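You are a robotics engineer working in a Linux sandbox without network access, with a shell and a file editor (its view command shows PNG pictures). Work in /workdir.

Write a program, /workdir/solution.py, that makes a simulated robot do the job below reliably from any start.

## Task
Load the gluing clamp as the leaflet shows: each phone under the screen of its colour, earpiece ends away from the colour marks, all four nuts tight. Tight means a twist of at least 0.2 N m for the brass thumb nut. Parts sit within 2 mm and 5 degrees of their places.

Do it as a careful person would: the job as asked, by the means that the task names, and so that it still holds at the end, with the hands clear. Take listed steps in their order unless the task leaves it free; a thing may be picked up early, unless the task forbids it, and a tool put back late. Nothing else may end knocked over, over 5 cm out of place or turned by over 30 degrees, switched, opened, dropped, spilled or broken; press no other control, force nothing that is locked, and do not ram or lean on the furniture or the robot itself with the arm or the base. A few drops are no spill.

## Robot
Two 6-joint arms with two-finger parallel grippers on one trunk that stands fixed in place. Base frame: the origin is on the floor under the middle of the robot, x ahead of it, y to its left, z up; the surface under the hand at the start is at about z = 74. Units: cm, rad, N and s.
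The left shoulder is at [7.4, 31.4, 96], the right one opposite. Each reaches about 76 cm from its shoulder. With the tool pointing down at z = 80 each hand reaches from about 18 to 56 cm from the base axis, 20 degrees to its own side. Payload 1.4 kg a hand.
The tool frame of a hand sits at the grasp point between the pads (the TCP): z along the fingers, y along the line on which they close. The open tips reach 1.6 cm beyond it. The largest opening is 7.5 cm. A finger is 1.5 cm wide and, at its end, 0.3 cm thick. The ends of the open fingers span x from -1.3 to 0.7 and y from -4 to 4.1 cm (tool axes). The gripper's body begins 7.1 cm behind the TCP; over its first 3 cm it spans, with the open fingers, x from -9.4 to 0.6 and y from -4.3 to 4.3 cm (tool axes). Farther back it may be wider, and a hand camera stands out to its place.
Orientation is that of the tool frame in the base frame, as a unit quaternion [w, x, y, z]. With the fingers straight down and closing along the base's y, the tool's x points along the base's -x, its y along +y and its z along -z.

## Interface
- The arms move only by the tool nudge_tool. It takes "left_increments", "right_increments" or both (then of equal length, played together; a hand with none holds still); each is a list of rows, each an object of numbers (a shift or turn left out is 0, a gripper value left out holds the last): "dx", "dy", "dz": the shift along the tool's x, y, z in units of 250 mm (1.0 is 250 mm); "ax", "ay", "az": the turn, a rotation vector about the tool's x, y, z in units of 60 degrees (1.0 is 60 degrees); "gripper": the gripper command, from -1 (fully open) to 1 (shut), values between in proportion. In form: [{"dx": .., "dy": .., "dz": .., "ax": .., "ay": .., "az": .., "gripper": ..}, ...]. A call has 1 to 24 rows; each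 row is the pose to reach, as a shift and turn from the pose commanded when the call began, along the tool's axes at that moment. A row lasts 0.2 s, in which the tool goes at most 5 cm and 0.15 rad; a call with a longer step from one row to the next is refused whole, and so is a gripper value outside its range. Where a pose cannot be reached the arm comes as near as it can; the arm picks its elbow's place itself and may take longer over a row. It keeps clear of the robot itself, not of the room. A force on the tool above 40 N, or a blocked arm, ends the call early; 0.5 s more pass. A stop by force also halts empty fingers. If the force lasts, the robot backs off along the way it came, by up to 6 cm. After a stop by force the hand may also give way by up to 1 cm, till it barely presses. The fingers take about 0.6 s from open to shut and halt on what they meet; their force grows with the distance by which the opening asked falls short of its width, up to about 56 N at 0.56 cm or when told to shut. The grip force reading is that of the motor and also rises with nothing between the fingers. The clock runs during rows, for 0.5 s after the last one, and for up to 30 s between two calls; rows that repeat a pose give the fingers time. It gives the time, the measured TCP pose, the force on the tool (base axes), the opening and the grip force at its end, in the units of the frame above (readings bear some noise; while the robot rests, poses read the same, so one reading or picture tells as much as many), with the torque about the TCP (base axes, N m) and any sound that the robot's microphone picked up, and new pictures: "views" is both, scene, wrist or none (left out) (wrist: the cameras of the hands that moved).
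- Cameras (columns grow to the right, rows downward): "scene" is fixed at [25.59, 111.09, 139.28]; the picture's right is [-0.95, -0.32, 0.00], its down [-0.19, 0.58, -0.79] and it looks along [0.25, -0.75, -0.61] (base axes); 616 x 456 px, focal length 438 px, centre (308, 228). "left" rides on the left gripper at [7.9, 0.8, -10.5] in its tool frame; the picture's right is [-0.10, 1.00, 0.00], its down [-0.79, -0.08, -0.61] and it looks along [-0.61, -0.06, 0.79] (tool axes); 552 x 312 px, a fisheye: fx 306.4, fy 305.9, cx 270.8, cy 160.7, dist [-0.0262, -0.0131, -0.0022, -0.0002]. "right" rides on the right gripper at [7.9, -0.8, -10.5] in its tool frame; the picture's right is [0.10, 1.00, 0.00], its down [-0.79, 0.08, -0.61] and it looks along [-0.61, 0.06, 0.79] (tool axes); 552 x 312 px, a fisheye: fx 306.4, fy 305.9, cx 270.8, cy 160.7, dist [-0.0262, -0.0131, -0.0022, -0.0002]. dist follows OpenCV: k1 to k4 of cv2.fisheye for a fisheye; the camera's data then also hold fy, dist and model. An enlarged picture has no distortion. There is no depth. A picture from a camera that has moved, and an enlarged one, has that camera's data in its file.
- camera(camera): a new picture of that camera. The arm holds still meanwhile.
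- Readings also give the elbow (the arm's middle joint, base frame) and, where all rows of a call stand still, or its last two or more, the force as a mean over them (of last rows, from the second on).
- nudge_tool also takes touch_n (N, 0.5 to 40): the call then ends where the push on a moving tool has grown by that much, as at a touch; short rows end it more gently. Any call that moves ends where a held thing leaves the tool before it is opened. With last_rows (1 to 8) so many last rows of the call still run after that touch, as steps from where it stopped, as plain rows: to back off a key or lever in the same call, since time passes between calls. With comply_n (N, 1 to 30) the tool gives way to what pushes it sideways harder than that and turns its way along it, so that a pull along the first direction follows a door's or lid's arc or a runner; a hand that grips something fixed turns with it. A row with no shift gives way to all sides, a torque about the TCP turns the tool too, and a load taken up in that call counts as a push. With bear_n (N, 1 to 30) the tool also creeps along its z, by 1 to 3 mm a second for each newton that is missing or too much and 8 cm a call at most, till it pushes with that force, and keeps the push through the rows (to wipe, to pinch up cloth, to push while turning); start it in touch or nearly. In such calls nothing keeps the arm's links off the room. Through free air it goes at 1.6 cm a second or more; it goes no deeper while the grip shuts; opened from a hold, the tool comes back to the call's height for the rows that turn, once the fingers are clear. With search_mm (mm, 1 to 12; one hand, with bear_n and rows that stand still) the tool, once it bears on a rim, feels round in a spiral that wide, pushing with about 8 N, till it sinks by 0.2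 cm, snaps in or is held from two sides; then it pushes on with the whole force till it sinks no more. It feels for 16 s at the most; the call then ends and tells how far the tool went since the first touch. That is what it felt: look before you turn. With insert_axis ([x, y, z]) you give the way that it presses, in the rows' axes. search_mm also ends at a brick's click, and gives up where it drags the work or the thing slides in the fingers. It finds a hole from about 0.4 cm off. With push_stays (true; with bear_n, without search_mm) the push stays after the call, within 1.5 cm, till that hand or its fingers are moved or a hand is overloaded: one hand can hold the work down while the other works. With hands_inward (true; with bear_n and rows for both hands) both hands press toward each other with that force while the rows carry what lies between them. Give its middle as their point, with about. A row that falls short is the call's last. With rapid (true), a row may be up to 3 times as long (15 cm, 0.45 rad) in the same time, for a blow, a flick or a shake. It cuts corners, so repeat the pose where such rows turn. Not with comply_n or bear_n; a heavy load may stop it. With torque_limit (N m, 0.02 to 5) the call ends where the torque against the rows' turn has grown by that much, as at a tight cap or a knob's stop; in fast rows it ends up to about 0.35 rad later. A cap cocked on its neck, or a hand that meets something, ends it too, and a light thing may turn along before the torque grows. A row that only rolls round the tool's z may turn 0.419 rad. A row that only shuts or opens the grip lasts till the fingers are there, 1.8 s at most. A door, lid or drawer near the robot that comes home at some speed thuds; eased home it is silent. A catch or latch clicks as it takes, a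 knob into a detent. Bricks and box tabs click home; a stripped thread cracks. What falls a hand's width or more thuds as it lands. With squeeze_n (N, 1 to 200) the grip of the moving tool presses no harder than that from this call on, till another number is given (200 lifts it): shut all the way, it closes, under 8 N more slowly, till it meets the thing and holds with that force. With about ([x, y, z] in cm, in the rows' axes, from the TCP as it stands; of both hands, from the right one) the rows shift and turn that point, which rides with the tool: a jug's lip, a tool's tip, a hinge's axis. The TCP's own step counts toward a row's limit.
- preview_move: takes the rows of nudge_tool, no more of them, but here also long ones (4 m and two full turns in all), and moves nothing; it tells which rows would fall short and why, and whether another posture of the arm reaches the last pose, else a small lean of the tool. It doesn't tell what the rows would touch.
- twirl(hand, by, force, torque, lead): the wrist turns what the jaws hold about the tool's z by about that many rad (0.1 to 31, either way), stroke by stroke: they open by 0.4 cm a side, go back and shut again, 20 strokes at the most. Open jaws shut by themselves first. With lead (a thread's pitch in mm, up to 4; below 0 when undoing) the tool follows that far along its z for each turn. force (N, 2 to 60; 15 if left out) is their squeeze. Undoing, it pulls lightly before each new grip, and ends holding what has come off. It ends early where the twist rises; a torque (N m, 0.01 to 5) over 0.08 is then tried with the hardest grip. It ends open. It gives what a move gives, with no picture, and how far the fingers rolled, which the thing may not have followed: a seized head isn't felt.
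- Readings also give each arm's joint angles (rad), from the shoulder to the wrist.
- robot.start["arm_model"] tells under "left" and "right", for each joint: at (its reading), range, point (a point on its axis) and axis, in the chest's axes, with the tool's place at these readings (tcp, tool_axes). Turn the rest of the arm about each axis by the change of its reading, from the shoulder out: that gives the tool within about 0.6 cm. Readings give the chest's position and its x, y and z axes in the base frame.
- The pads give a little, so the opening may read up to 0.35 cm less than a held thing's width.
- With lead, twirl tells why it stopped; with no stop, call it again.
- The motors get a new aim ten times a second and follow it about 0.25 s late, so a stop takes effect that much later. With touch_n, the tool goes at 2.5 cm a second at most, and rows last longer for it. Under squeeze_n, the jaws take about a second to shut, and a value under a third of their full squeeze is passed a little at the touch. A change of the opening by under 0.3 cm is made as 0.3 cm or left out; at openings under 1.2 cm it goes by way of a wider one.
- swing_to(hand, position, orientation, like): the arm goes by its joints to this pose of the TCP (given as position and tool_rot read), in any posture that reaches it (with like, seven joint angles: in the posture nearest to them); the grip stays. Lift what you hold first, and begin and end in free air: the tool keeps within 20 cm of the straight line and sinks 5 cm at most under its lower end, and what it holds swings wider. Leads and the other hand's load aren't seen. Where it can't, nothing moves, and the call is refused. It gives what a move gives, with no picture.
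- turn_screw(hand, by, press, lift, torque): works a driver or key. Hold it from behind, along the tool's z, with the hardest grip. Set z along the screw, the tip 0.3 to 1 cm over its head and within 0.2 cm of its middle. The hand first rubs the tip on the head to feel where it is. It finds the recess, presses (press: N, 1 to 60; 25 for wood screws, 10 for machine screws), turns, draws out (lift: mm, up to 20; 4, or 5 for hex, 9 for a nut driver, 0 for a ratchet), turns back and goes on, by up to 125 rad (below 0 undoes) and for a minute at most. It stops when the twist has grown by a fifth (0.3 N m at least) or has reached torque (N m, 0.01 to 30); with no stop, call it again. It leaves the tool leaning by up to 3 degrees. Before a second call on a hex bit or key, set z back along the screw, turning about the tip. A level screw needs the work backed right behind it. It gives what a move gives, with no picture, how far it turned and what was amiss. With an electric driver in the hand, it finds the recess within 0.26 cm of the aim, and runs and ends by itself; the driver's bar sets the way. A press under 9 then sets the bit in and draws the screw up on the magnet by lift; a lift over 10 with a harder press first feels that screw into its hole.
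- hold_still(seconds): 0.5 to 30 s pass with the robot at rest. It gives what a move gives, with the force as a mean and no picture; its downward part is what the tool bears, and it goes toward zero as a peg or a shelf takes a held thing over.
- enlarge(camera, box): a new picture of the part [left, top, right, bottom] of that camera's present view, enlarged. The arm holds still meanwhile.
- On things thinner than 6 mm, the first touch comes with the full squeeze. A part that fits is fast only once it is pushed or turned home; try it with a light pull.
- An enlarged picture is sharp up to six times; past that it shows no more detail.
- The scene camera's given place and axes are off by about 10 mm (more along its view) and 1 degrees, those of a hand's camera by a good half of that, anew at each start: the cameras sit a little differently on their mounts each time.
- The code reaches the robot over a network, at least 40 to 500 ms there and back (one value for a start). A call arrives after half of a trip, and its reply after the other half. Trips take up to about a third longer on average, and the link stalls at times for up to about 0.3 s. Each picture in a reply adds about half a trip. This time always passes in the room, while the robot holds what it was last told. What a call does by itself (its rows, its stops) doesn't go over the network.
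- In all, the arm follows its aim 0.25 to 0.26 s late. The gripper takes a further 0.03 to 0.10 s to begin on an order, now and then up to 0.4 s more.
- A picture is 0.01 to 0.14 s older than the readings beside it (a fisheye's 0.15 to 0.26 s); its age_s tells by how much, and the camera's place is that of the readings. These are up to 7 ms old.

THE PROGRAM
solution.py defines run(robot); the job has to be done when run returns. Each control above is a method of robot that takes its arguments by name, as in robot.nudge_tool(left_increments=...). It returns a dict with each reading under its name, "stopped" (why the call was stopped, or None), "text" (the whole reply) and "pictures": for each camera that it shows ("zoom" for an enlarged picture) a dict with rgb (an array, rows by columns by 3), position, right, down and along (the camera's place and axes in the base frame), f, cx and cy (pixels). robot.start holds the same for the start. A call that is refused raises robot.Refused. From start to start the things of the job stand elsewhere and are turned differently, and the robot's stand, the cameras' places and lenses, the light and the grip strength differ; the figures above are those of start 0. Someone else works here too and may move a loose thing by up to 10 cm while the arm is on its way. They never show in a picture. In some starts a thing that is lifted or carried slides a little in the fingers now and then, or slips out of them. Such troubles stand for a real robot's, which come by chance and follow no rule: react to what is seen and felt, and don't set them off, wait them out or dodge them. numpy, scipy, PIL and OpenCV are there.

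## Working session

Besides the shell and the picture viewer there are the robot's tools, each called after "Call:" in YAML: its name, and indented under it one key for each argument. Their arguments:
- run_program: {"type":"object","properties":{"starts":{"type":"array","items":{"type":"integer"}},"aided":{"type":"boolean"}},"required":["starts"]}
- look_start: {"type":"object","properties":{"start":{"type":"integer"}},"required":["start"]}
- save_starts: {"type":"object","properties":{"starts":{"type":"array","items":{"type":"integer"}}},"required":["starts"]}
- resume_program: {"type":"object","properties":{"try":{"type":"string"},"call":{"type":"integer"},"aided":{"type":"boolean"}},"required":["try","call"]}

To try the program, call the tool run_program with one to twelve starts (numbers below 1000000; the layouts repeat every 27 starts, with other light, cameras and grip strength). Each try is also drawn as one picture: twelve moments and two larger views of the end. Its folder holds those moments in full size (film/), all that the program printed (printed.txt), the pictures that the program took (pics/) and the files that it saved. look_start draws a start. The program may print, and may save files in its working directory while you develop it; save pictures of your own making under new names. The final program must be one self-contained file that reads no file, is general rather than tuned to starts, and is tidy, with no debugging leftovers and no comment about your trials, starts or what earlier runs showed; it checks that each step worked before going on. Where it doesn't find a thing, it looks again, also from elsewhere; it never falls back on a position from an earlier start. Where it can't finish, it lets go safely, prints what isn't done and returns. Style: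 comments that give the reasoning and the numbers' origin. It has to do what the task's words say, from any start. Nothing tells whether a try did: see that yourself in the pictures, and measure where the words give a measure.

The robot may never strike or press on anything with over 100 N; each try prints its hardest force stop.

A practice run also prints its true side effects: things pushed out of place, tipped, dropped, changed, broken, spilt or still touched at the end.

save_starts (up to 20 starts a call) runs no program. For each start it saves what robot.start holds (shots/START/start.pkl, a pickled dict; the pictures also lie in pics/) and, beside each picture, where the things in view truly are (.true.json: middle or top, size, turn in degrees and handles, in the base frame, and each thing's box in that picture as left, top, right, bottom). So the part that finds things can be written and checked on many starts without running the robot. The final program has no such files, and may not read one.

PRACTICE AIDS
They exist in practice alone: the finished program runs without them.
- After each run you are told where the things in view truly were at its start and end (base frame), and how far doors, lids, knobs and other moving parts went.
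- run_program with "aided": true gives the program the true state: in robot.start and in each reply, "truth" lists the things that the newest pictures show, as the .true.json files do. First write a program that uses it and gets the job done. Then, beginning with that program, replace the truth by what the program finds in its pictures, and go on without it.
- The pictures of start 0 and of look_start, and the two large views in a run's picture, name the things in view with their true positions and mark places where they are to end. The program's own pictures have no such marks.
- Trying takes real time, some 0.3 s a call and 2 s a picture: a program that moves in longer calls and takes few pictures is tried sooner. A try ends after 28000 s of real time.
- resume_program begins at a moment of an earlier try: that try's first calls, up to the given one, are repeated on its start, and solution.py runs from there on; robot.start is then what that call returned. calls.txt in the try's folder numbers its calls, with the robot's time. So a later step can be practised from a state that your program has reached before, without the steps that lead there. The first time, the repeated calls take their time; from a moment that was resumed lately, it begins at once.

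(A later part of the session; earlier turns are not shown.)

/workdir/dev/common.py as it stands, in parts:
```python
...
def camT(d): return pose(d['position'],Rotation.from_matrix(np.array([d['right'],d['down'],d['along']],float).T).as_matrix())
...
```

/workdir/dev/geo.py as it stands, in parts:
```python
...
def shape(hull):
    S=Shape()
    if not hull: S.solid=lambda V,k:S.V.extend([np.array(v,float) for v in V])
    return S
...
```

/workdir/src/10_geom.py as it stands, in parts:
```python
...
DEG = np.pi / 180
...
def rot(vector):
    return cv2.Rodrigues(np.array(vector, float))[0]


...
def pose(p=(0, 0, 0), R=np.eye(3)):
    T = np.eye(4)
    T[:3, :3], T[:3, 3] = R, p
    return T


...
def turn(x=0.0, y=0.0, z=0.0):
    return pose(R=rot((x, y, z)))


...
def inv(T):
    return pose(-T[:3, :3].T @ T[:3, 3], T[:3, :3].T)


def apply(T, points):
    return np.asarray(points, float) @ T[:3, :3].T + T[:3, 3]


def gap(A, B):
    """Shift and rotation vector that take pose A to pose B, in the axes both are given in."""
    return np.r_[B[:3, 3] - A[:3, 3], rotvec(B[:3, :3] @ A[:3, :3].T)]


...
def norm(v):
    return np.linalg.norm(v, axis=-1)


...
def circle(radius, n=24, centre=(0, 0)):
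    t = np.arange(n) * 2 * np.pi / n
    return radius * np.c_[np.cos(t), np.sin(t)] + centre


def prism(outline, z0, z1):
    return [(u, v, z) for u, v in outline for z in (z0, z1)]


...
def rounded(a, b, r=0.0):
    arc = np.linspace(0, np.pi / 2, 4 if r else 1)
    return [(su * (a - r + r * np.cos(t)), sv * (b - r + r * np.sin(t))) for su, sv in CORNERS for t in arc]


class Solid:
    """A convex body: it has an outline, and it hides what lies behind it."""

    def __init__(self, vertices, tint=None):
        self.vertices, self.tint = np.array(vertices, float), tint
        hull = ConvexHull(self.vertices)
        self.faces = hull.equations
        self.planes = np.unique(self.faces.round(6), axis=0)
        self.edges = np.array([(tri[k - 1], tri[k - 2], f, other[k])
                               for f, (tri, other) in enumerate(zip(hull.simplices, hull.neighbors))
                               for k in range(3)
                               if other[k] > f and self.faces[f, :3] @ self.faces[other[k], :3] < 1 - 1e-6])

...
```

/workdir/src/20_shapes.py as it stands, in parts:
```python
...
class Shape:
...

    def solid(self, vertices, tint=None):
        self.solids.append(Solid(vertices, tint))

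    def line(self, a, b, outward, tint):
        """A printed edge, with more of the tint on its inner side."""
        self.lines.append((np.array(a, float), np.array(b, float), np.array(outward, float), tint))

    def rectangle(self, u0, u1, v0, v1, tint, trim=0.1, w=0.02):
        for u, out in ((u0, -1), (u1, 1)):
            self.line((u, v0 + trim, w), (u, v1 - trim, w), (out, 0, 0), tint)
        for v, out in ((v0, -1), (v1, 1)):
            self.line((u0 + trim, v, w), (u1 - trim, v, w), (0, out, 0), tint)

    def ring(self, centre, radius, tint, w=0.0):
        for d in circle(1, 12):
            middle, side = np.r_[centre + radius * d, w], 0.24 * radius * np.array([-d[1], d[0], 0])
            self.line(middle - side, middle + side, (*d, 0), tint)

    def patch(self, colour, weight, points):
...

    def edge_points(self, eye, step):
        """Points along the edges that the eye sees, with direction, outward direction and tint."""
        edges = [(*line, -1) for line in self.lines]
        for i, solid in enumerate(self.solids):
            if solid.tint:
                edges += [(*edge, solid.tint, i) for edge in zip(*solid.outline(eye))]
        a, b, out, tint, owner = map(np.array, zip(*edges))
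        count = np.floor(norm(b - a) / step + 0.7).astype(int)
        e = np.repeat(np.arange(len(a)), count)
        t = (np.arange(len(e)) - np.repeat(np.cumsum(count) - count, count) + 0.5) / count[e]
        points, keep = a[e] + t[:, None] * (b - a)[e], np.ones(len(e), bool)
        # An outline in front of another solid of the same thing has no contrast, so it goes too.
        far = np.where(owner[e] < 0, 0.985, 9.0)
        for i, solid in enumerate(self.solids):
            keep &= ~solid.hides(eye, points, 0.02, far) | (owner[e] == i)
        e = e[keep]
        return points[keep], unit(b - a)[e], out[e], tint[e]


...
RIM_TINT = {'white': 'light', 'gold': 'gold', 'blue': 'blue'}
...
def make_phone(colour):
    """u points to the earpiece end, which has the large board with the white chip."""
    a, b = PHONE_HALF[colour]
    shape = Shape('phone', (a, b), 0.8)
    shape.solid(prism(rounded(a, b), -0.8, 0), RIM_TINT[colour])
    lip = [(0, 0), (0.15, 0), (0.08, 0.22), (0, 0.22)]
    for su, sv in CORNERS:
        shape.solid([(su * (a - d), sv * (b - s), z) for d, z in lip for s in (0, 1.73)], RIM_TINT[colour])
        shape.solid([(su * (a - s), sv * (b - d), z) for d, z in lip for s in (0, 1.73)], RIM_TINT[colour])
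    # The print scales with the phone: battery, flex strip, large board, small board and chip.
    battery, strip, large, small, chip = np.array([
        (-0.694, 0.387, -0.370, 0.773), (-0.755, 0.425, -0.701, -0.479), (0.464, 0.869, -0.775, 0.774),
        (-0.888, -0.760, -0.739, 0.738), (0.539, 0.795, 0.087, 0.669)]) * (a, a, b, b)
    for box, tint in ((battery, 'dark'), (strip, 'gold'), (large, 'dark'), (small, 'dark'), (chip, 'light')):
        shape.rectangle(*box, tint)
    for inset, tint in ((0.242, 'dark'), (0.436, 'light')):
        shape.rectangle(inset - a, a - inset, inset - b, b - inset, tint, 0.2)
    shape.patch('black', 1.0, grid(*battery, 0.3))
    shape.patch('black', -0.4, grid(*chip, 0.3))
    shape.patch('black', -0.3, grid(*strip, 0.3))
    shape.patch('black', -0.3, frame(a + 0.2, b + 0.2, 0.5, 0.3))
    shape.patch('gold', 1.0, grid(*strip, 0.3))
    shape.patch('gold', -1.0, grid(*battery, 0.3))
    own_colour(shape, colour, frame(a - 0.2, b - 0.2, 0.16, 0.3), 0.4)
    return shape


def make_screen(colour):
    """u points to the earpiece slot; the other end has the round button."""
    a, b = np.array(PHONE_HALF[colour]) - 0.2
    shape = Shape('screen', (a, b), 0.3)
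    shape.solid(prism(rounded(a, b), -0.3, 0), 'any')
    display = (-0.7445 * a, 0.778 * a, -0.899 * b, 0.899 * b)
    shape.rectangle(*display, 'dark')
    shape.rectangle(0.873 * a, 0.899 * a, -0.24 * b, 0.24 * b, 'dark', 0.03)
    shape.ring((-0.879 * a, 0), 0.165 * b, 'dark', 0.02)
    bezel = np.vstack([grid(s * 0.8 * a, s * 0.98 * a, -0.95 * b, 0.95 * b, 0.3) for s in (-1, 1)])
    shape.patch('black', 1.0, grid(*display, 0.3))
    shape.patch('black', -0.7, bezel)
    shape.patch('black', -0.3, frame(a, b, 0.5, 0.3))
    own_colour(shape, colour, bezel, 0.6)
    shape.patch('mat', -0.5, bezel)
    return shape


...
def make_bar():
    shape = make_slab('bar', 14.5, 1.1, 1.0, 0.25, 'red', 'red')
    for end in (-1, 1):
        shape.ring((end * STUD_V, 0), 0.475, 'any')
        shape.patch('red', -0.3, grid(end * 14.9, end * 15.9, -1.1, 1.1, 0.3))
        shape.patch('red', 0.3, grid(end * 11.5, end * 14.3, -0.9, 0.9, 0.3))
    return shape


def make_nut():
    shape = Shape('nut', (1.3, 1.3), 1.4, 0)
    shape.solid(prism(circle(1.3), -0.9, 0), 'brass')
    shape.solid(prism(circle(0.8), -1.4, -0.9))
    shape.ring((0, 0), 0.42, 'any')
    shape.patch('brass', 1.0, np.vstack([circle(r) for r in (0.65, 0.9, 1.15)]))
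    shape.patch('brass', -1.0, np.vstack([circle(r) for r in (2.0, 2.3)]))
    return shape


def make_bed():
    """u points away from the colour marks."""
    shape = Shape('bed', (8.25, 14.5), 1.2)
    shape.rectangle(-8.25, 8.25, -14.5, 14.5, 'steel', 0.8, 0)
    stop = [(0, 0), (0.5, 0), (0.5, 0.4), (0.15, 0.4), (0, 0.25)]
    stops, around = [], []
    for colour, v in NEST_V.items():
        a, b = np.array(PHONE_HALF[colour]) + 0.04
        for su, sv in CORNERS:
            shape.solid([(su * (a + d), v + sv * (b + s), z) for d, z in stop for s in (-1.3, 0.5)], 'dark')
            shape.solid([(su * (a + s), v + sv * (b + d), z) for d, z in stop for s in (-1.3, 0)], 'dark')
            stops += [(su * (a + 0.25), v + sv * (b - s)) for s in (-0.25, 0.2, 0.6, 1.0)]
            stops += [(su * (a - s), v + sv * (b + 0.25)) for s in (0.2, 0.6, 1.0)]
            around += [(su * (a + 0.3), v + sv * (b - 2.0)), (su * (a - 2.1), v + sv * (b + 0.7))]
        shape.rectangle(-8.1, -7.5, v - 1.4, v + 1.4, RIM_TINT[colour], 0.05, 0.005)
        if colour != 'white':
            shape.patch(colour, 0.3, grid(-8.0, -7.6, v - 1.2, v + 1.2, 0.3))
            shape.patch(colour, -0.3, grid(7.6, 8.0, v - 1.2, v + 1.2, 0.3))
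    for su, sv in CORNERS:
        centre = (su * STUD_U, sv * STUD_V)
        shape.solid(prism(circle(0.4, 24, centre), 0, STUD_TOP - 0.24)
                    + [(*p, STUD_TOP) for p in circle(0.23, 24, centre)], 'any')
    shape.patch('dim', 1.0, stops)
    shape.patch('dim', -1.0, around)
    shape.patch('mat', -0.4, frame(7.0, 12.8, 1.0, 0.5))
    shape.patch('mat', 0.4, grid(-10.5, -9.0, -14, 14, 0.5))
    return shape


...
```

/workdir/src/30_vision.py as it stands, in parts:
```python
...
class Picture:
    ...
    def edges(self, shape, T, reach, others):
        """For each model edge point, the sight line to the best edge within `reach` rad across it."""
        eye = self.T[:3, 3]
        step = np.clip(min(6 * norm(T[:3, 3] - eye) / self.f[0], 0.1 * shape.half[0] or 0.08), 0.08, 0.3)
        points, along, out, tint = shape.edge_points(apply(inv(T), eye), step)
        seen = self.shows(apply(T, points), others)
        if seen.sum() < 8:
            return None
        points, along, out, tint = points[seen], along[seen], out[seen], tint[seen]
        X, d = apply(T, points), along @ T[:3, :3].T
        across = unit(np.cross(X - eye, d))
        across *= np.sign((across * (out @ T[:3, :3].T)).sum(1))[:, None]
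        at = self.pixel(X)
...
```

View /workdir/tmp/a.png

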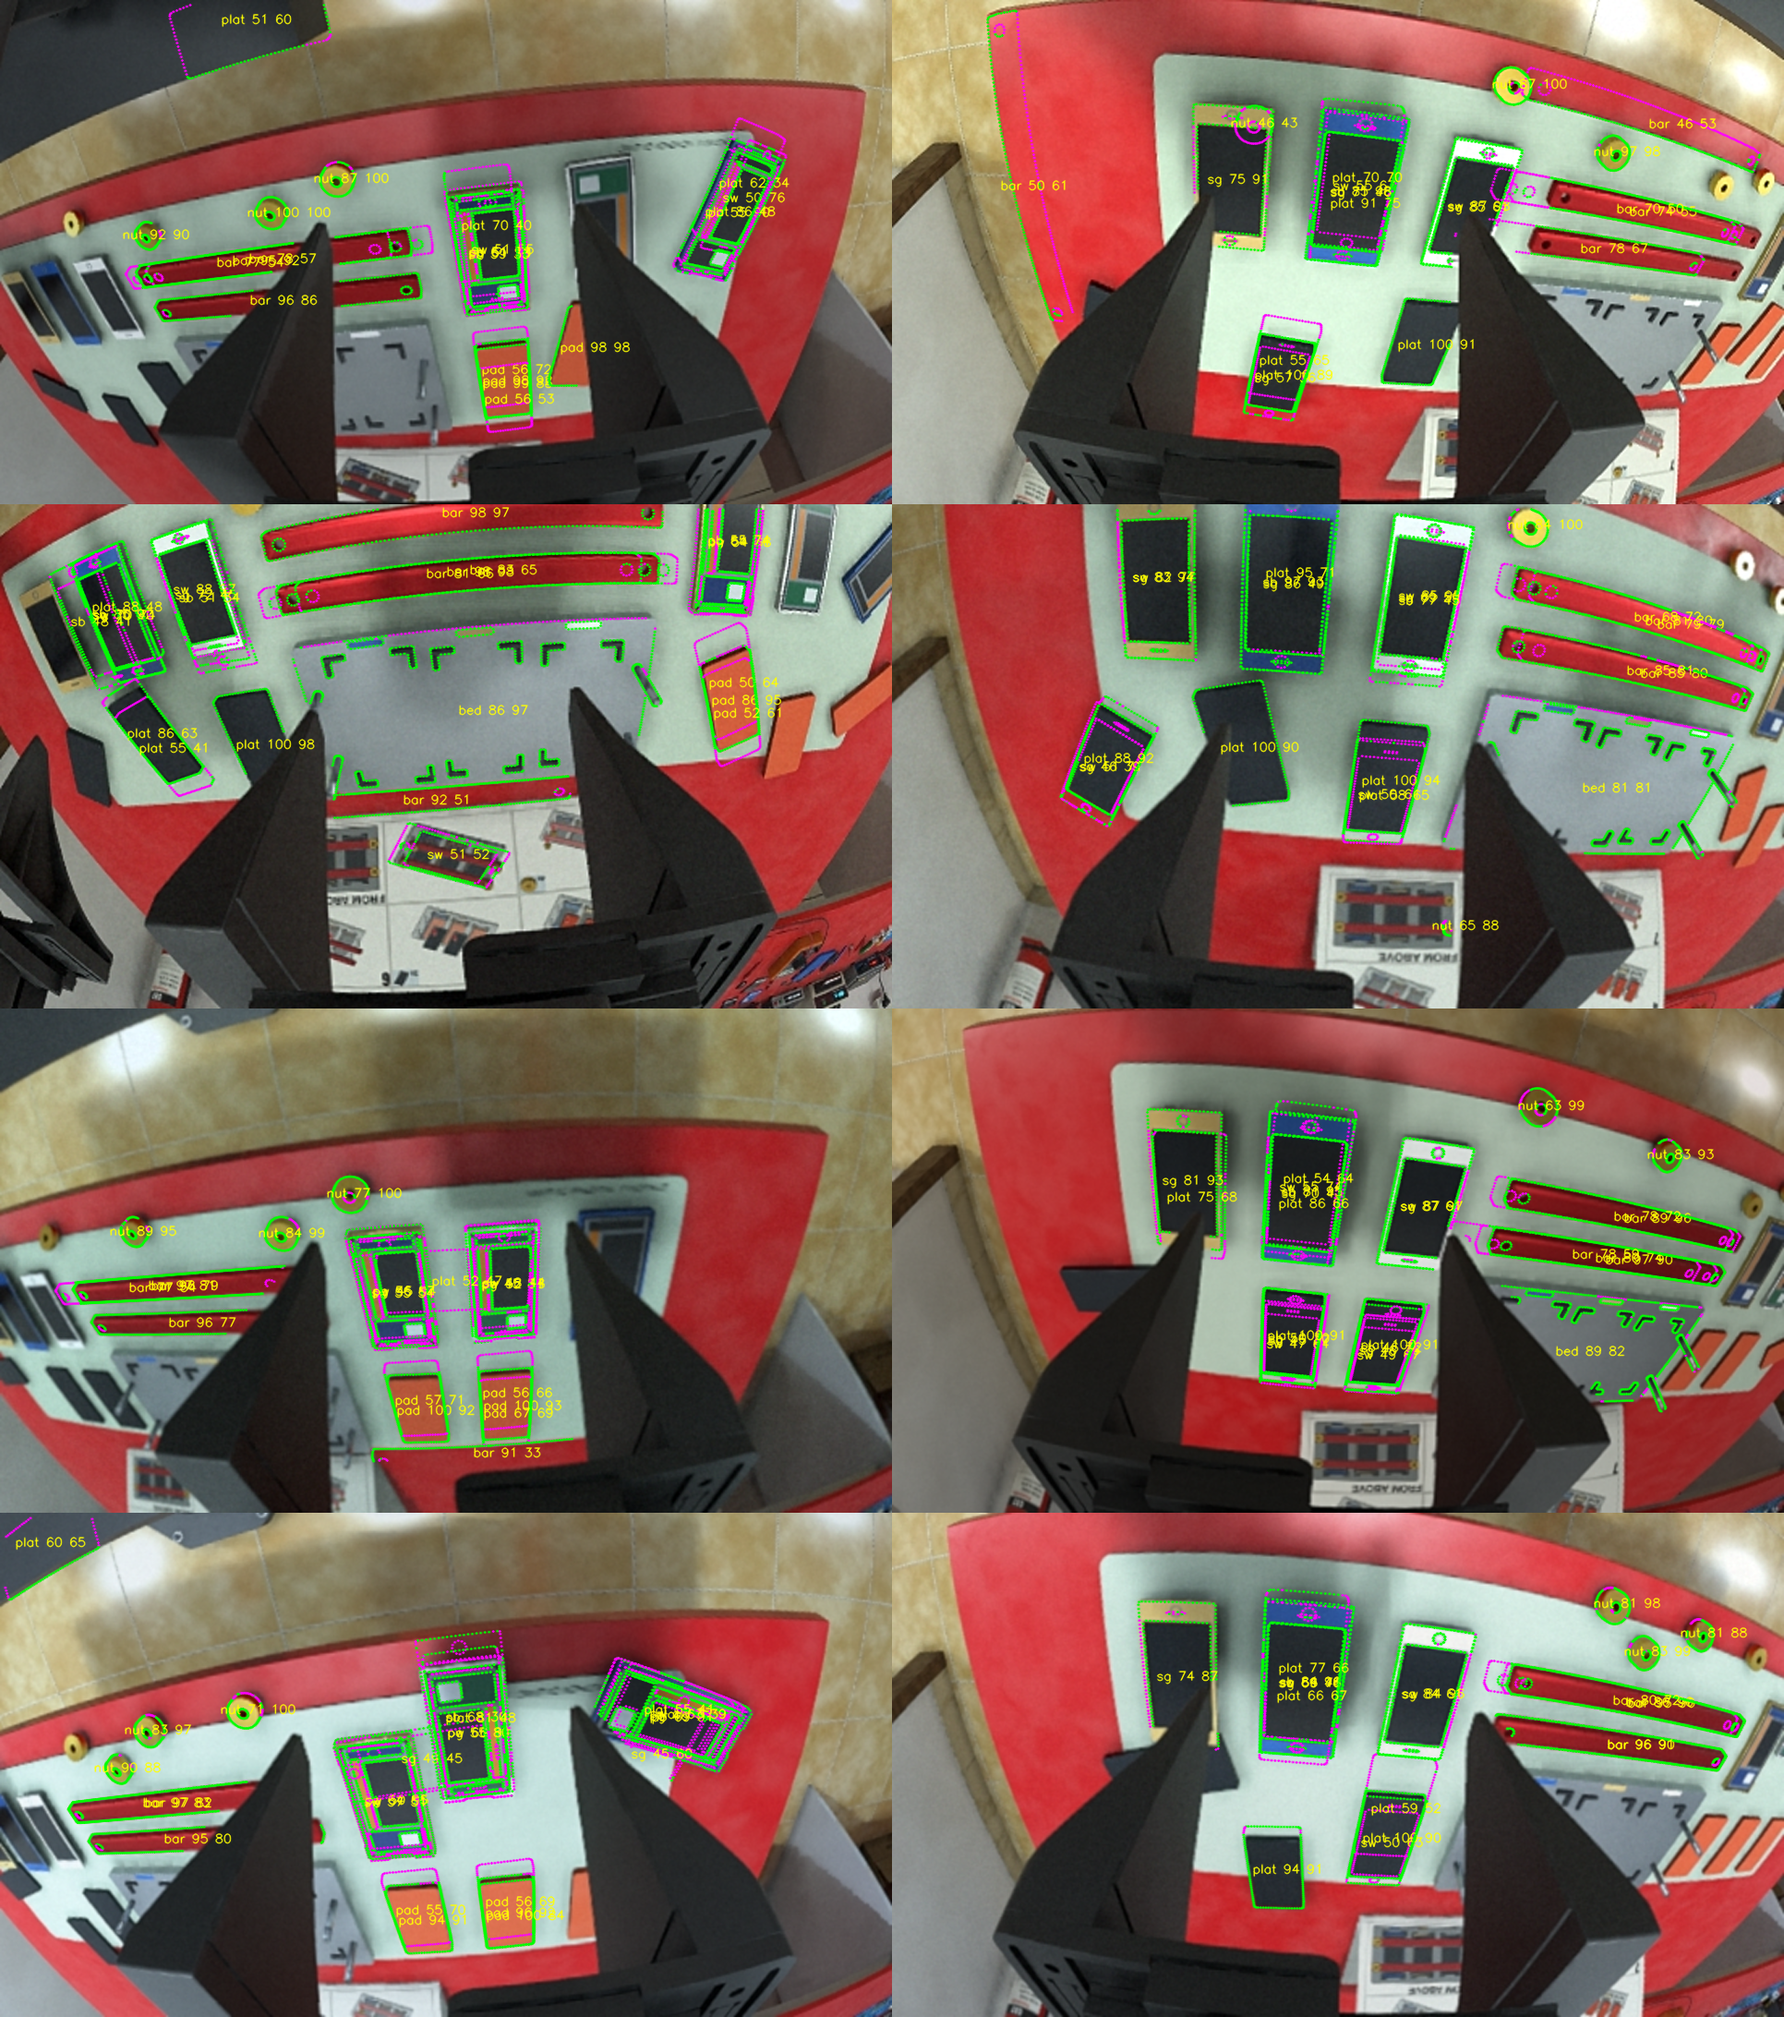

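```bash
cd /workdir; cat dev/e7.py; python3 - <<'EOF'
import pickle,numpy as np
np.set_printoptions(suppress=True,precision=2,linewidth=200)
L=pickle.load(open('runs/009_start0/log.pkl','rb'))
print(L[5][0],{k:v for k,v in L[5][2].items() if k!='truth'})
import os; print(os.listdir('runs/009_start0'))
print(open('runs/009_start0/printed.txt').read()[:6000])
EOF
```

```text
def experiment(robot):
    L=Arm3(robot,'left'); Rr=Arm3(robot,'right')
    Rr.swing(Rr.K.ik(np.array([25,-40,95.]),ori()))
    p,R=(50,30,84),ori(0,5)
    L.go(p,R,views='wrist'); q=L.K.ik(np.array(p,float),R); rec=[]
    W=np.radians([.5,2.1,1.4,1.0,.75,1.0]); rng=np.random.default_rng(1)
    for js in ([0,1],[4,2],[5,3]):
        for i in range(36):
            q0=L.q.copy(); d=np.zeros(6)
            for j in js:
                sg=np.sign(q[j]-q0[j]) if abs(q[j]-q0[j])>.5*W[j] else rng.choice([-1,1])
                d[j]=sg*W[j]*rng.uniform(.9,2.0)
            L.play([q0+d,q0,q0]); L.zoom((130,0,420,160))
            rec.append((js,q0,d,L.q,len(robot.L)-1))
    pickle.dump(rec,open('rec.pkl','wb'))
enlarge {'stopped': None, 'text': '1.54 times; it has an f, cx and cy of its own', '1.54 times; it has an f, cx and cy of its own': '', 'real': 0.7788903713226318}
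['film', 'calls.txt', 'solution.py', 'rec.pkl', 'printed.txt', 'pics', 'log.pkl', 'film.png']
```

```bash
cd /workdir; python3 - <<'EOF'
import pickle,numpy as np
np.set_printoptions(suppress=True,precision=2,linewidth=200)
L=pickle.load(open('runs/009_start0/log.pkl','rb'))
print({k:v for k,v in L[4][2].items() if k not in('truth',)})
rec=pickle.load(open('runs/009_start0/rec.pkl','rb'))
for j in range(6):
    D=sorted((np.degrees(d[j]),np.degrees(q1[j]-q0[j])) for js,q0,d,q1,i in rec if j in js)
    print('J',j+1,' '.join('%.2f:%.2f'%x for x in D))
print('idle',np.degrees(np.std([[q1[j]-q0[j] if j not in js else np.nan for j in range(6)] for js,q0,d,q1,i in rec][:36],0)),np.degrees(np.std([[q1[j]-q0[j] if j not in js else np.nan for j in range(6)] for js,q0,d,q1,i in rec][72:],0)))
EOF
```

```text
{'stopped': None, 'text': "time_s: 7.7\nleft_position: [50.14, 29.84, 83.96]\nleft_tool_rot: [0.046, 0.004, 0.999, -0.004]\nleft_ft_force: [-0.5, -0.2, -0.6]\nleft_moment: [-0.03, -0.01, -0.01]\nleft_opening: 7.49\nleft_grip_force: 0.1\nleft_joint angles: [0.002, 0.84, 0.0, 1.183, 1.026, 1.564, -0.007]\nleft_elbow: [27.72, 30.0, 113.61]\nright_position: [24.98, -39.95, 95.06]\nright_tool_rot: [-0.008, 0.005, 1.0, 0.001]\nright_ft_force: [1.9, -0.5, 1.9]\nright_moment: [-0.01, 0.03, -0.01]\nright_opening: 7.49\nright_grip_force: 0.1\nright_joint angles: [-0.401, -0.047, 0.0, 1.991, 1.211, 1.576, -0.391]\nright_elbow: [6.7, -30.3, 122.4]\nleft joints allow a turn about the tool's z of: [2.094, -2.094]\nchest position: [0.01, -0.01, 96.01]\nchest axes: [[1.0, 0.0, 0.0], [0.0, 1.0, 0.0], [0.0, 0.0, 1.0]]", 'time_s': 7.7, 'left_position': [50.14, 29.84, 83.96], 'left_tool_rot': [0.046, 0.004, 0.999, -0.004], 'left_ft_force': [-0.5, -0.2, -0.6], 'left_moment': [-0.03, -0.01, -0.01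], 'left_opening': 7.49, 'left_grip_force': 0.1, 'left_joint angles': [0.002, 0.84, 0.0, 1.183, 1.026, 1.564, -0.007], 'left_elbow': [27.72, 30.0, 113.61], 'right_position': [24.98, -39.95, 95.06], 'right_tool_rot': [-0.008, 0.005, 1.0, 0.001], 'right_ft_force': [1.9, -0.5, 1.9], 'right_moment': [-0.01, 0.03, -0.01], 'right_opening': 7.49, 'right_grip_force': 0.1, 'right_joint angles': [-0.401, -0.047, 0.0, 1.991, 1.211, 1.576, -0.391], 'right_elbow': [6.7, -30.3, 122.4], "left joints allow a turn about the tool's z of": [2.094, -2.094], 'chest position': [0.01, -0.01, 96.01], 'chest axes': [[1.0, 0.0, 0.0], [0.0, 1.0, 0.0], [0.0, 0.0, 1.0]], 'real': 1.0018928050994873}
J 1 -0.97:-0.13 -0.90:0.08 -0.88:0.06 -0.86:-0.00 -0.81:0.02 -0.80:-0.05 -0.79:0.00 -0.74:0.06 -0.72:-0.07 -0.68:-0.01 -0.68:-0.02 -0.61:-0.04 -0.59:-0.11 -0.52:0.01 -0.51:-0.11 0.45:0.00 0.46:0.01 0.48:-0.02 0.53:-0.02 0.54:-0.01 0.54:-0.07 0.55:0.00 0.56:-0.02 0.59:-0.04 0.62:-0.05 0.62:-0.05 0.68:0.00 0.71:-0.02 0.73:-0.01 0.80:0.04 0.81:-0.08 0.85:0.11 0.87:0.06 0.88:-0.01 0.92:-0.01 0.96:0.01
J 2 -4.16:-0.20 -4.13:-0.64 -3.88:-0.43 -3.86:-0.11 -3.80:-0.22 -3.80:-0.08 -3.62:-0.08 -3.55:-0.05 -3.49:-0.08 -3.47:-0.10 -3.45:0.05 -3.25:0.01 -3.13:-0.21 -3.00:-0.03 -2.95:-0.11 -2.82:0.08 -2.81:0.00 -2.76:0.05 -2.59:-0.01 -2.50:0.03 -2.46:-0.03 -2.38:-0.03 -2.33:-0.05 -2.13:-0.01 -2.08:-0.01 2.22:-0.03 2.39:-0.01 2.52:0.03 2.87:-0.01 3.14:0.32 3.16:0.06 3.33:0.12 3.63:0.51 3.83:0.90 4.01:0.82 4.12:0.89
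J 3 -2.76:-1.05 -2.71:-1.34 -2.56:-0.72 -2.45:-0.55 -2.44:-0.42 -2.43:-0.69 -2.33:-0.64 -2.28:0.08 -2.23:-0.18 -2.16:-0.34 -1.94:-0.62 -1.92:-0.11 -1.84:-0.09 -1.83:-0.12 -1.79:-0.19 -1.74:0.02 -1.70:-0.13 -1.66:0.02 -1.66:0.02 -1.66:-0.10 -1.59:-0.66 -1.29:-0.10 1.29:0.13 1.55:-0.08 1.70:0.72 1.82:0.46 1.85:0.62 2.03:0.08 2.06:1.07 2.18:0.42 2.38:0.94 2.47:1.06 2.50:0.40 2.56:0.83 2.75:0.62 2.79:0.95
J 4 -1.96:-0.41 -1.96:-0.64 -1.79:-0.48 -1.78:-0.42 -1.62:-0.25 -1.59:-0.02 -1.56:-0.21 -1.41:0.04 -1.37:-0.13 -1.31:-0.14 -1.27:-0.28 -1.22:-0.14 -1.14:0.02 -1.09:-0.12 -1.07:-0.02 0.92:-0.01 0.99:-0.04 1.03:0.06 1.07:-0.11 1.08:0.20 1.11:0.00 1.20:-0.04 1.27:0.38 1.36:-0.02 1.40:0.14 1.46:0.18 1.48:0.10 1.58:0.20 1.71:0.00 1.74:0.51 1.76:0.26 1.77:0.34 1.81:0.36 1.87:0.17 1.91:0.34 1.93:0.30
J 5 -1.39:-0.12 -1.25:0.00 -1.17:0.01 -1.00:-0.01 -0.93:-0.00 -0.92:-0.00 -0.84:0.00 -0.84:-0.12 -0.78:-0.11 -0.78:-0.12 -0.78:0.00 0.74:-0.00 0.74:-0.01 0.80:0.00 0.88:-0.00 0.92:0.12 0.97:0.12 0.99:0.00 1.00:0.00 1.00:-0.00 1.02:0.00 1.04:-0.00 1.05:0.00 1.08:0.00 1.12:0.01 1.20:0.01 1.21:0.12 1.29:0.00 1.30:0.11 1.33:0.00 1.34:-0.00 1.37:0.12 1.42:0.11 1.43:0.12 1.48:0.11 1.50:0.11
J 6 -1.77:-0.11 -1.73:0.10 -1.66:-0.09 -1.65:-0.19 -1.64:-0.01 -1.58:-0.12 -1.57:-0.13 -1.49:-0.02 -1.41:0.02 -1.39:-0.15 -1.36:-0.01 -1.33:0.02 -1.32:-0.12 -1.22:-0.02 -1.19:-0.06 -1.14:-0.05 -1.11:-0.01 -1.06:-0.01 -1.03:0.07 -1.00:-0.01 -0.97:-0.04 -0.92:-0.09 -0.92:-0.06 0.98:-0.08 1.00:0.07 1.04:-0.04 1.05:0.00 1.30:0.08 1.33:0.02 1.57:0.20 1.64:0.22 1.72:0.29 1.85:0.31 1.92:0.26 1.95:0.26 1.95:0.09
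idle [ nan  nan 0.12 0.12 0.03 0.04] [0.04 0.07 0.12  nan 0.03  nan]
```

```bash
cd /workdir; python3 - <<'EOF'
s=open('src/20_shapes.py').read()
s=s.replace('''    def solid(self, vertices, tint=None):
        self.solids.append(Solid(vertices, tint))

    def line(self, a, b, outward, tint):
        """A printed edge, with more of the tint on its inner side."""
        self.lines.append((np.array(a, float), np.array(b, float), np.array(outward, float), tint))

    def rectangle(self, u0, u1, v0, v1, tint, trim=0.1, w=0.02):
        for u, out in ((u0, -1), (u1, 1)):
            self.line((u, v0 + trim, w), (u, v1 - trim, w), (out, 0, 0), tint)
        for v, out in ((v0, -1), (v1, 1)):
            self.line((u0 + trim, v, w), (u1 - trim, v, w), (0, out, 0), tint)

    def ring(self, centre, radius, tint, w=0.0):
        for d in circle(1, 12):
            middle, side = np.r_[centre + radius * d, w], 0.24 * radius * np.array([-d[1], d[0], 0])
            self.line(middle - side, middle + side, (*d, 0), tint)
''','''    def solid(self, vertices, tint=None, room=np.inf):
        """`room` is how far an edge is from the next one that it could be taken for."""
        self.solids.append(Solid(vertices, tint, room))

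    def line(self, a, b, outward, tint, room=np.inf):
        """A printed edge, with more of the tint on its inner side."""
        self.lines.append((np.array(a, float), np.array(b, float), np.array(outward, float), tint, room))

    def rectangle(self, u0, u1, v0, v1, tint, room=np.inf, trim=0.1, w=0.02):
        for u, out in ((u0, -1), (u1, 1)):
            self.line((u, v0 + trim, w), (u, v1 - trim, w), (out, 0, 0), tint, room)
        for v, out in ((v0, -1), (v1, 1)):
            self.line((u0 + trim, v, w), (u1 - trim, v, w), (0, out, 0), tint, room)

    def ring(self, centre, radius, tint, room=np.inf, w=0.0):
        for d in circle(1, 12):
            middle, side = np.r_[centre + radius * d, w], 0.24 * radius * np.array([-d[1], d[0], 0])
            self.line(middle - side, middle + side, (*d, 0), tint, room)
''')
s=s.replace('''    def edge_points(self, eye, step):
        """Points along the edges that the eye sees, with direction, outward direction and tint."""
        edges = [(*line, -1) for line in self.lines]
        for i, solid in enumerate(self.solids):
            if solid.tint:''','''    def edge_points(self, eye, step, blur):
        """Points along the edges that the eye sees, with direction, outward direction and tint."""
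        edges = [(*line[:4], -1) for line in self.lines if line[4] > blur]
        for i, solid in enumerate(self.solids):
            if solid.tint and solid.room > blur:''')
s=s.replace("shape.solid(prism(rounded(a, b), -0.8, 0), RIM_TINT[colour])","shape.solid(prism(rounded(a, b), -0.8, 0), RIM_TINT[colour], 0.25)")
s=s.replace("for s in (0, 1.73)], RIM_TINT[colour])","for s in (0, 1.73)], RIM_TINT[colour], 0.12)")
s=s.replace("shape.rectangle(inset - a, a - inset, inset - b, b - inset, tint, 0.2)","shape.rectangle(inset - a, a - inset, inset - b, b - inset, tint, 0.19, 0.2)")
s=s.replace("shape.solid(prism(rounded(a, b), -0.3, 0), 'any')","shape.solid(prism(rounded(a, b), -0.3, 0), 'any', 0.27)")
s=s.replace("0.24 * b, 'dark', 0.03)","0.24 * b, 'dark', 0.3, 0.03)").replace("0.165 * b, 'dark', 0.02)","0.165 * b, 'dark', 0.3, 0.02)")
s=s.replace("'steel', 0.8, 0)","'steel', 0.6, 0.8, 0)").replace("RIM_TINT[colour], 0.05, 0.005)","RIM_TINT[colour], trim=0.05, w=0)")
s=s.replace("shape.ring((0, 0), 0.42, 'any')","shape.ring((0, 0), 0.42, 'any', 0.4)").replace("0.475, 'any')","0.475, 'any', 0.4)")
open('src/20_shapes.py','w').write(s)
s=open('src/10_geom.py').read()
s=s.replace('''    def __init__(self, vertices, tint=None):
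        self.vertices, self.tint = np.array(vertices, float), tint''','''    def __init__(self, vertices, tint=None, room=np.inf):
        self.vertices, self.tint, self.room = np.array(vertices, float), tint, room''')
open('src/10_geom.py','w').write(s)
s=open('src/30_vision.py').read()
s=s.replace('''        step = np.clip(min(6 * norm(T[:3, 3] - eye) / self.f[0], 0.1 * shape.half[0] or 0.08), 0.08, 0.3)
        points, along, out, tint = shape.edge_points(apply(inv(T), eye), step)''','''        distance = norm(T[:3, 3] - eye)
        step = np.clip(min(6 * distance / self.f[0], 0.1 * shape.half[0]), 0.08, 0.3)
        blur = distance * max(3 / self.f[0], 1.5 * reach)
        points, along, out, tint = shape.edge_points(apply(inv(T), eye), step, blur)''')
open('src/30_vision.py','w').write(s)
EOF
cat > src/40_kin.py <<'EOF'


# ---------------------------------------------------------------- the arms

def tool_pose(reply, side):
    w, x, y, z = reply[side + '_tool_rot']
    return pose(reply[side + '_position'], Rotation.from_quat((x, y, z, w)).as_matrix())


class Chain:
    """An arm's kinematics: a swivel, three pitch joints in one plane, a wrist yaw and a roll."""

    def __init__(self, start, side):
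        model = start['arm_model'][side]
        self.used = [i for i, axis in enumerate(model['axis']) if norm(np.array(axis)) > 0.5]
        q, points = (np.array(model[key])[self.used] for key in ('at', 'point'))
        points = points + start['chest position']
        self.low, self.high = np.array(model['range'])[self.used].T
        self.base = points[0] * (1, 1, 0)
        R = self.axes(q)
        # The wrist centre is where the roll axis meets that of the wrist yaw.
        points[4] = points[5] + R[:, 2] * ((points[4] - points[5]) @ R[:, 2])
        plane = apply(turn(z=q[0]), points[1:5] - self.base) @ (1j, 0, 1)
        # In the arm's plane, as complex numbers (up + i outward), each link at pitch 0.
        self.shoulder, self.links = plane[0], np.diff(plane) / np.exp(1j * np.cumsum(q[1:4]))
        self.hand = (np.array(model['tcp']) + start['chest position'] - points[4]) @ R * (1, 0, 1)

    @staticmethod
    def axes(q):
        return rot((0, 0, -q[0])) @ rot((0, q[1:4].sum(), 0)) @ rot((np.pi / 2 - q[4], 0, 0)) @ rot((0, 0, -q[5]))

    def pivots(self, q):
        return self.shoulder + np.r_[0, np.cumsum(self.links * np.exp(1j * np.cumsum(q[1:4])))]

    def forward(self, q):
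        wrist, R = self.pivots(q)[-1], self.axes(q)
        return pose(self.base + (wrist.imag * np.cos(q[0]), -wrist.imag * np.sin(q[0]), wrist.real) + R @ self.hand, R)

    def inverse(self, T):
        """The joint angles with the elbow up; too far a pose gives a straight elbow."""
        x, y, z = T[:3, 3] - T[:3, :3] @ self.hand - self.base
        swivel = -np.arctan2(y, x)
        R = rot((0, 0, swivel)) @ T[:3, :3]
        pitch = np.pi + np.arctan2(-R[0, 2], -R[2, 2])
        yaw, roll = np.pi / 2 + np.arcsin(R[1, 2]), -np.arctan2(R[1, 0], R[1, 1])
        span = z + 1j * np.hypot(x, y) - self.shoulder - self.links[2] * np.exp(1j * pitch)
        a, b = np.abs(self.links[:2])
        bend = np.arccos(np.clip((abs(span) ** 2 - a * a - b * b) / (2 * a * b), -1, 1))
        elbow = bend - np.angle(self.links[1] / self.links[0])
        shoulder = np.angle(span / (self.links[0] + self.links[1] * np.exp(1j * elbow)))
        return np.array([swivel, shoulder, elbow, pitch - shoulder - elbow, yaw, roll])

    def jacobian(self, q):
        T = self.forward(q)
        return np.array([gap(T, self.forward(q + d)) for d in 1e-4 * np.eye(6)]).T / 1e-4
EOF
cat > tmp/k1.py <<'EOF'
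exec(open('dev/common.py').read())
for run in ('007_start2','004_start0'):
  L=pickle.load(open(f'runs/{run}/log.pkl','rb')); st=L[0][2]
  for side in ('left','right'):
    C=Chain(st,side); print(C.base,C.shoulder,C.links,C.hand,st['arm_model'][side]['at'],C.low,C.high)
    E=[];Q=[];EC=[]
    for n,k,r,p in L:
        if side+'_position' in r:
            q=np.array(r[side+'_joint angles'])[C.used]; T=tool_pose(r,side); E.append(gap(C.forward(q),T)); Q.append(C.inverse(T)-q)
            assert np.abs(C.inverse(C.forward(q))-q).max()<1e-6
            if side in p: EC.append(gap(pose(),inv(C.forward(q))@camT(p[side])))
    E=np.array(E)*[1,1,1,57,57,57];Q=np.array(Q)/DEG; print(E.mean(0),E.std(0),'\n',Q.mean(0),Q.std(0), np.std(EC,0)*[1,1,1,57,57,57] if EC else '')
EOF
python3 tmp/k1.py
```

```text
[ 6.01 30.    0.  ] (96+1.9961174417749992j) [26.404+0.003j 24.504-5.996j  7.396-0.003j] [ 4.403 -0.    16.628] [-0.63443, 0.09268, 0.0, 1.81654, 1.24878, 1.57917, -0.62081] [-2.583 -1.536  0.035 -1.536  0.035 -2.059] [3.019 2.059 3.054 1.536 3.107 2.059]
[-0.008  0.001  0.002  0.004 -0.006  0.008] [0.028 0.03  0.026 0.061 0.069 0.064] 
 [-0.001 -0.022  0.032 -0.012  0.005  0.004] [0.041 0.063 0.085 0.078 0.062 0.062] [0.036 0.028 0.03  0.063 0.054 0.047]
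[  6.01 -30.     0.  ] (96+0.6967162753561847j) [24.078-5.873j  8.601-1.894j  7.401+0.01j ] [ 4.39  -0.    16.635] [0.60703, 0.37664, 0.0, 1.44723, 1.31511, 1.57272, 0.58695] [-2.583 -1.536  0.035 -1.536  0.035 -2.059] [3.019 2.059 3.054 1.536 3.107 2.059]
[22.53   4.144 -1.685 -0.231 -0.031  3.864] [ 0.859  9.367  1.216  0.273  0.066 27.767] 
 [  -9.939   62.113 -112.333   50.188    0.183   -6.12 ] [28.091  5.203 10.466  5.264  5.905 32.356] [13.201 10.934  4.553 18.269 41.912 70.754]
[ 6.01 29.99  0.  ] (96.01+1.9944904101702874j) [26.396-0.002j 24.505-6.005j  7.4  -0.001j] [ 4.402 -0.    16.624] [-0.80809, 0.07086, 0.0, 1.73311, 1.35054, 1.58371, -0.79378] [-2.583 -1.536  0.035 -1.536  0.035 -2.059] [3.019 2.059 3.054 1.536 3.107 2.059]
[-0.004  0.017 -0.021  0.019  0.003  0.024] [0.026 0.03  0.03  0.057 0.072 0.061] 
 [-0.016  0.007  0.038 -0.04   0.02   0.006] [0.042 0.06  0.087 0.081 0.059 0.062] [0.044 0.065 0.029 0.053 0.045 0.037]
[  6.01 -30.01   0.  ] (96.01-0.1573270919262888j) [22.146-10.156j -1.918 +0.57j   7.308 +0.13j ] [ 4.404  0.    16.719] [0.82519, 0.39654, 0.0, 1.41791, 1.32069, 1.55544, 0.80948] [-2.583 -1.536  0.035 -1.536  0.035 -2.059] [3.019 2.059 3.054 1.536 3.107 2.059]Traceback (most recent call last):
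  File "/workdir/tmp/k1.py", line 10, in <module>
    assert np.abs(C.inverse(C.forward(q))-q).max()<1e-6
           ^^^^^^^^^^^^^^^^^^^^^^^^^^^^^^^^^^^^^^^^^^^^
AssertionError
```

```bash
cd /workdir; python3 - <<'EOF'
import pickle,numpy as np
L=pickle.load(open('runs/004_start0/log.pkl','rb')); print(L[0][2]['arm_model']['right'])
EOF
```

```text
{'at': [0.82519, 0.39654, 0.0, 1.41791, 1.32069, 1.55544, 0.80948], 'range': [[-2.58309, 3.01942], [-1.53589, 2.05949], [0.0, 0.0], [0.03491, 3.05433], [-1.53589, 1.53589], [0.03491, 3.10669], [-2.05949, 2.05949]], 'point': [[6.0, -30.0, -4.09], [7.36, -28.53, 0.0], [7.36, -28.53, 0.0], [14.27, -21.04, 24.35], [31.39, -2.51, 24.26], [34.1, 0.43, 16.89], [31.4, -2.42, 13.33]], 'axis': [[0.0, 0.0, 1.0], [-0.7347, 0.6784, 0.0], [0.0, 0.0, 0.0], [-0.7347, 0.6784, 0.0], [-0.7347, 0.6784, 0.0], [-0.6784, -0.7346, -0.0065], [-0.0069, 0.0153, -0.9999]], 'slides': [False, False, False, False, False, False, False], 'tcp': [26.91, -2.29, 0.26], 'tool_axes': [[-0.9999, -0.0158, 0.0067], [-0.0157, 0.9998, 0.0154], [-0.0069, 0.0153, -0.9999]]}
```

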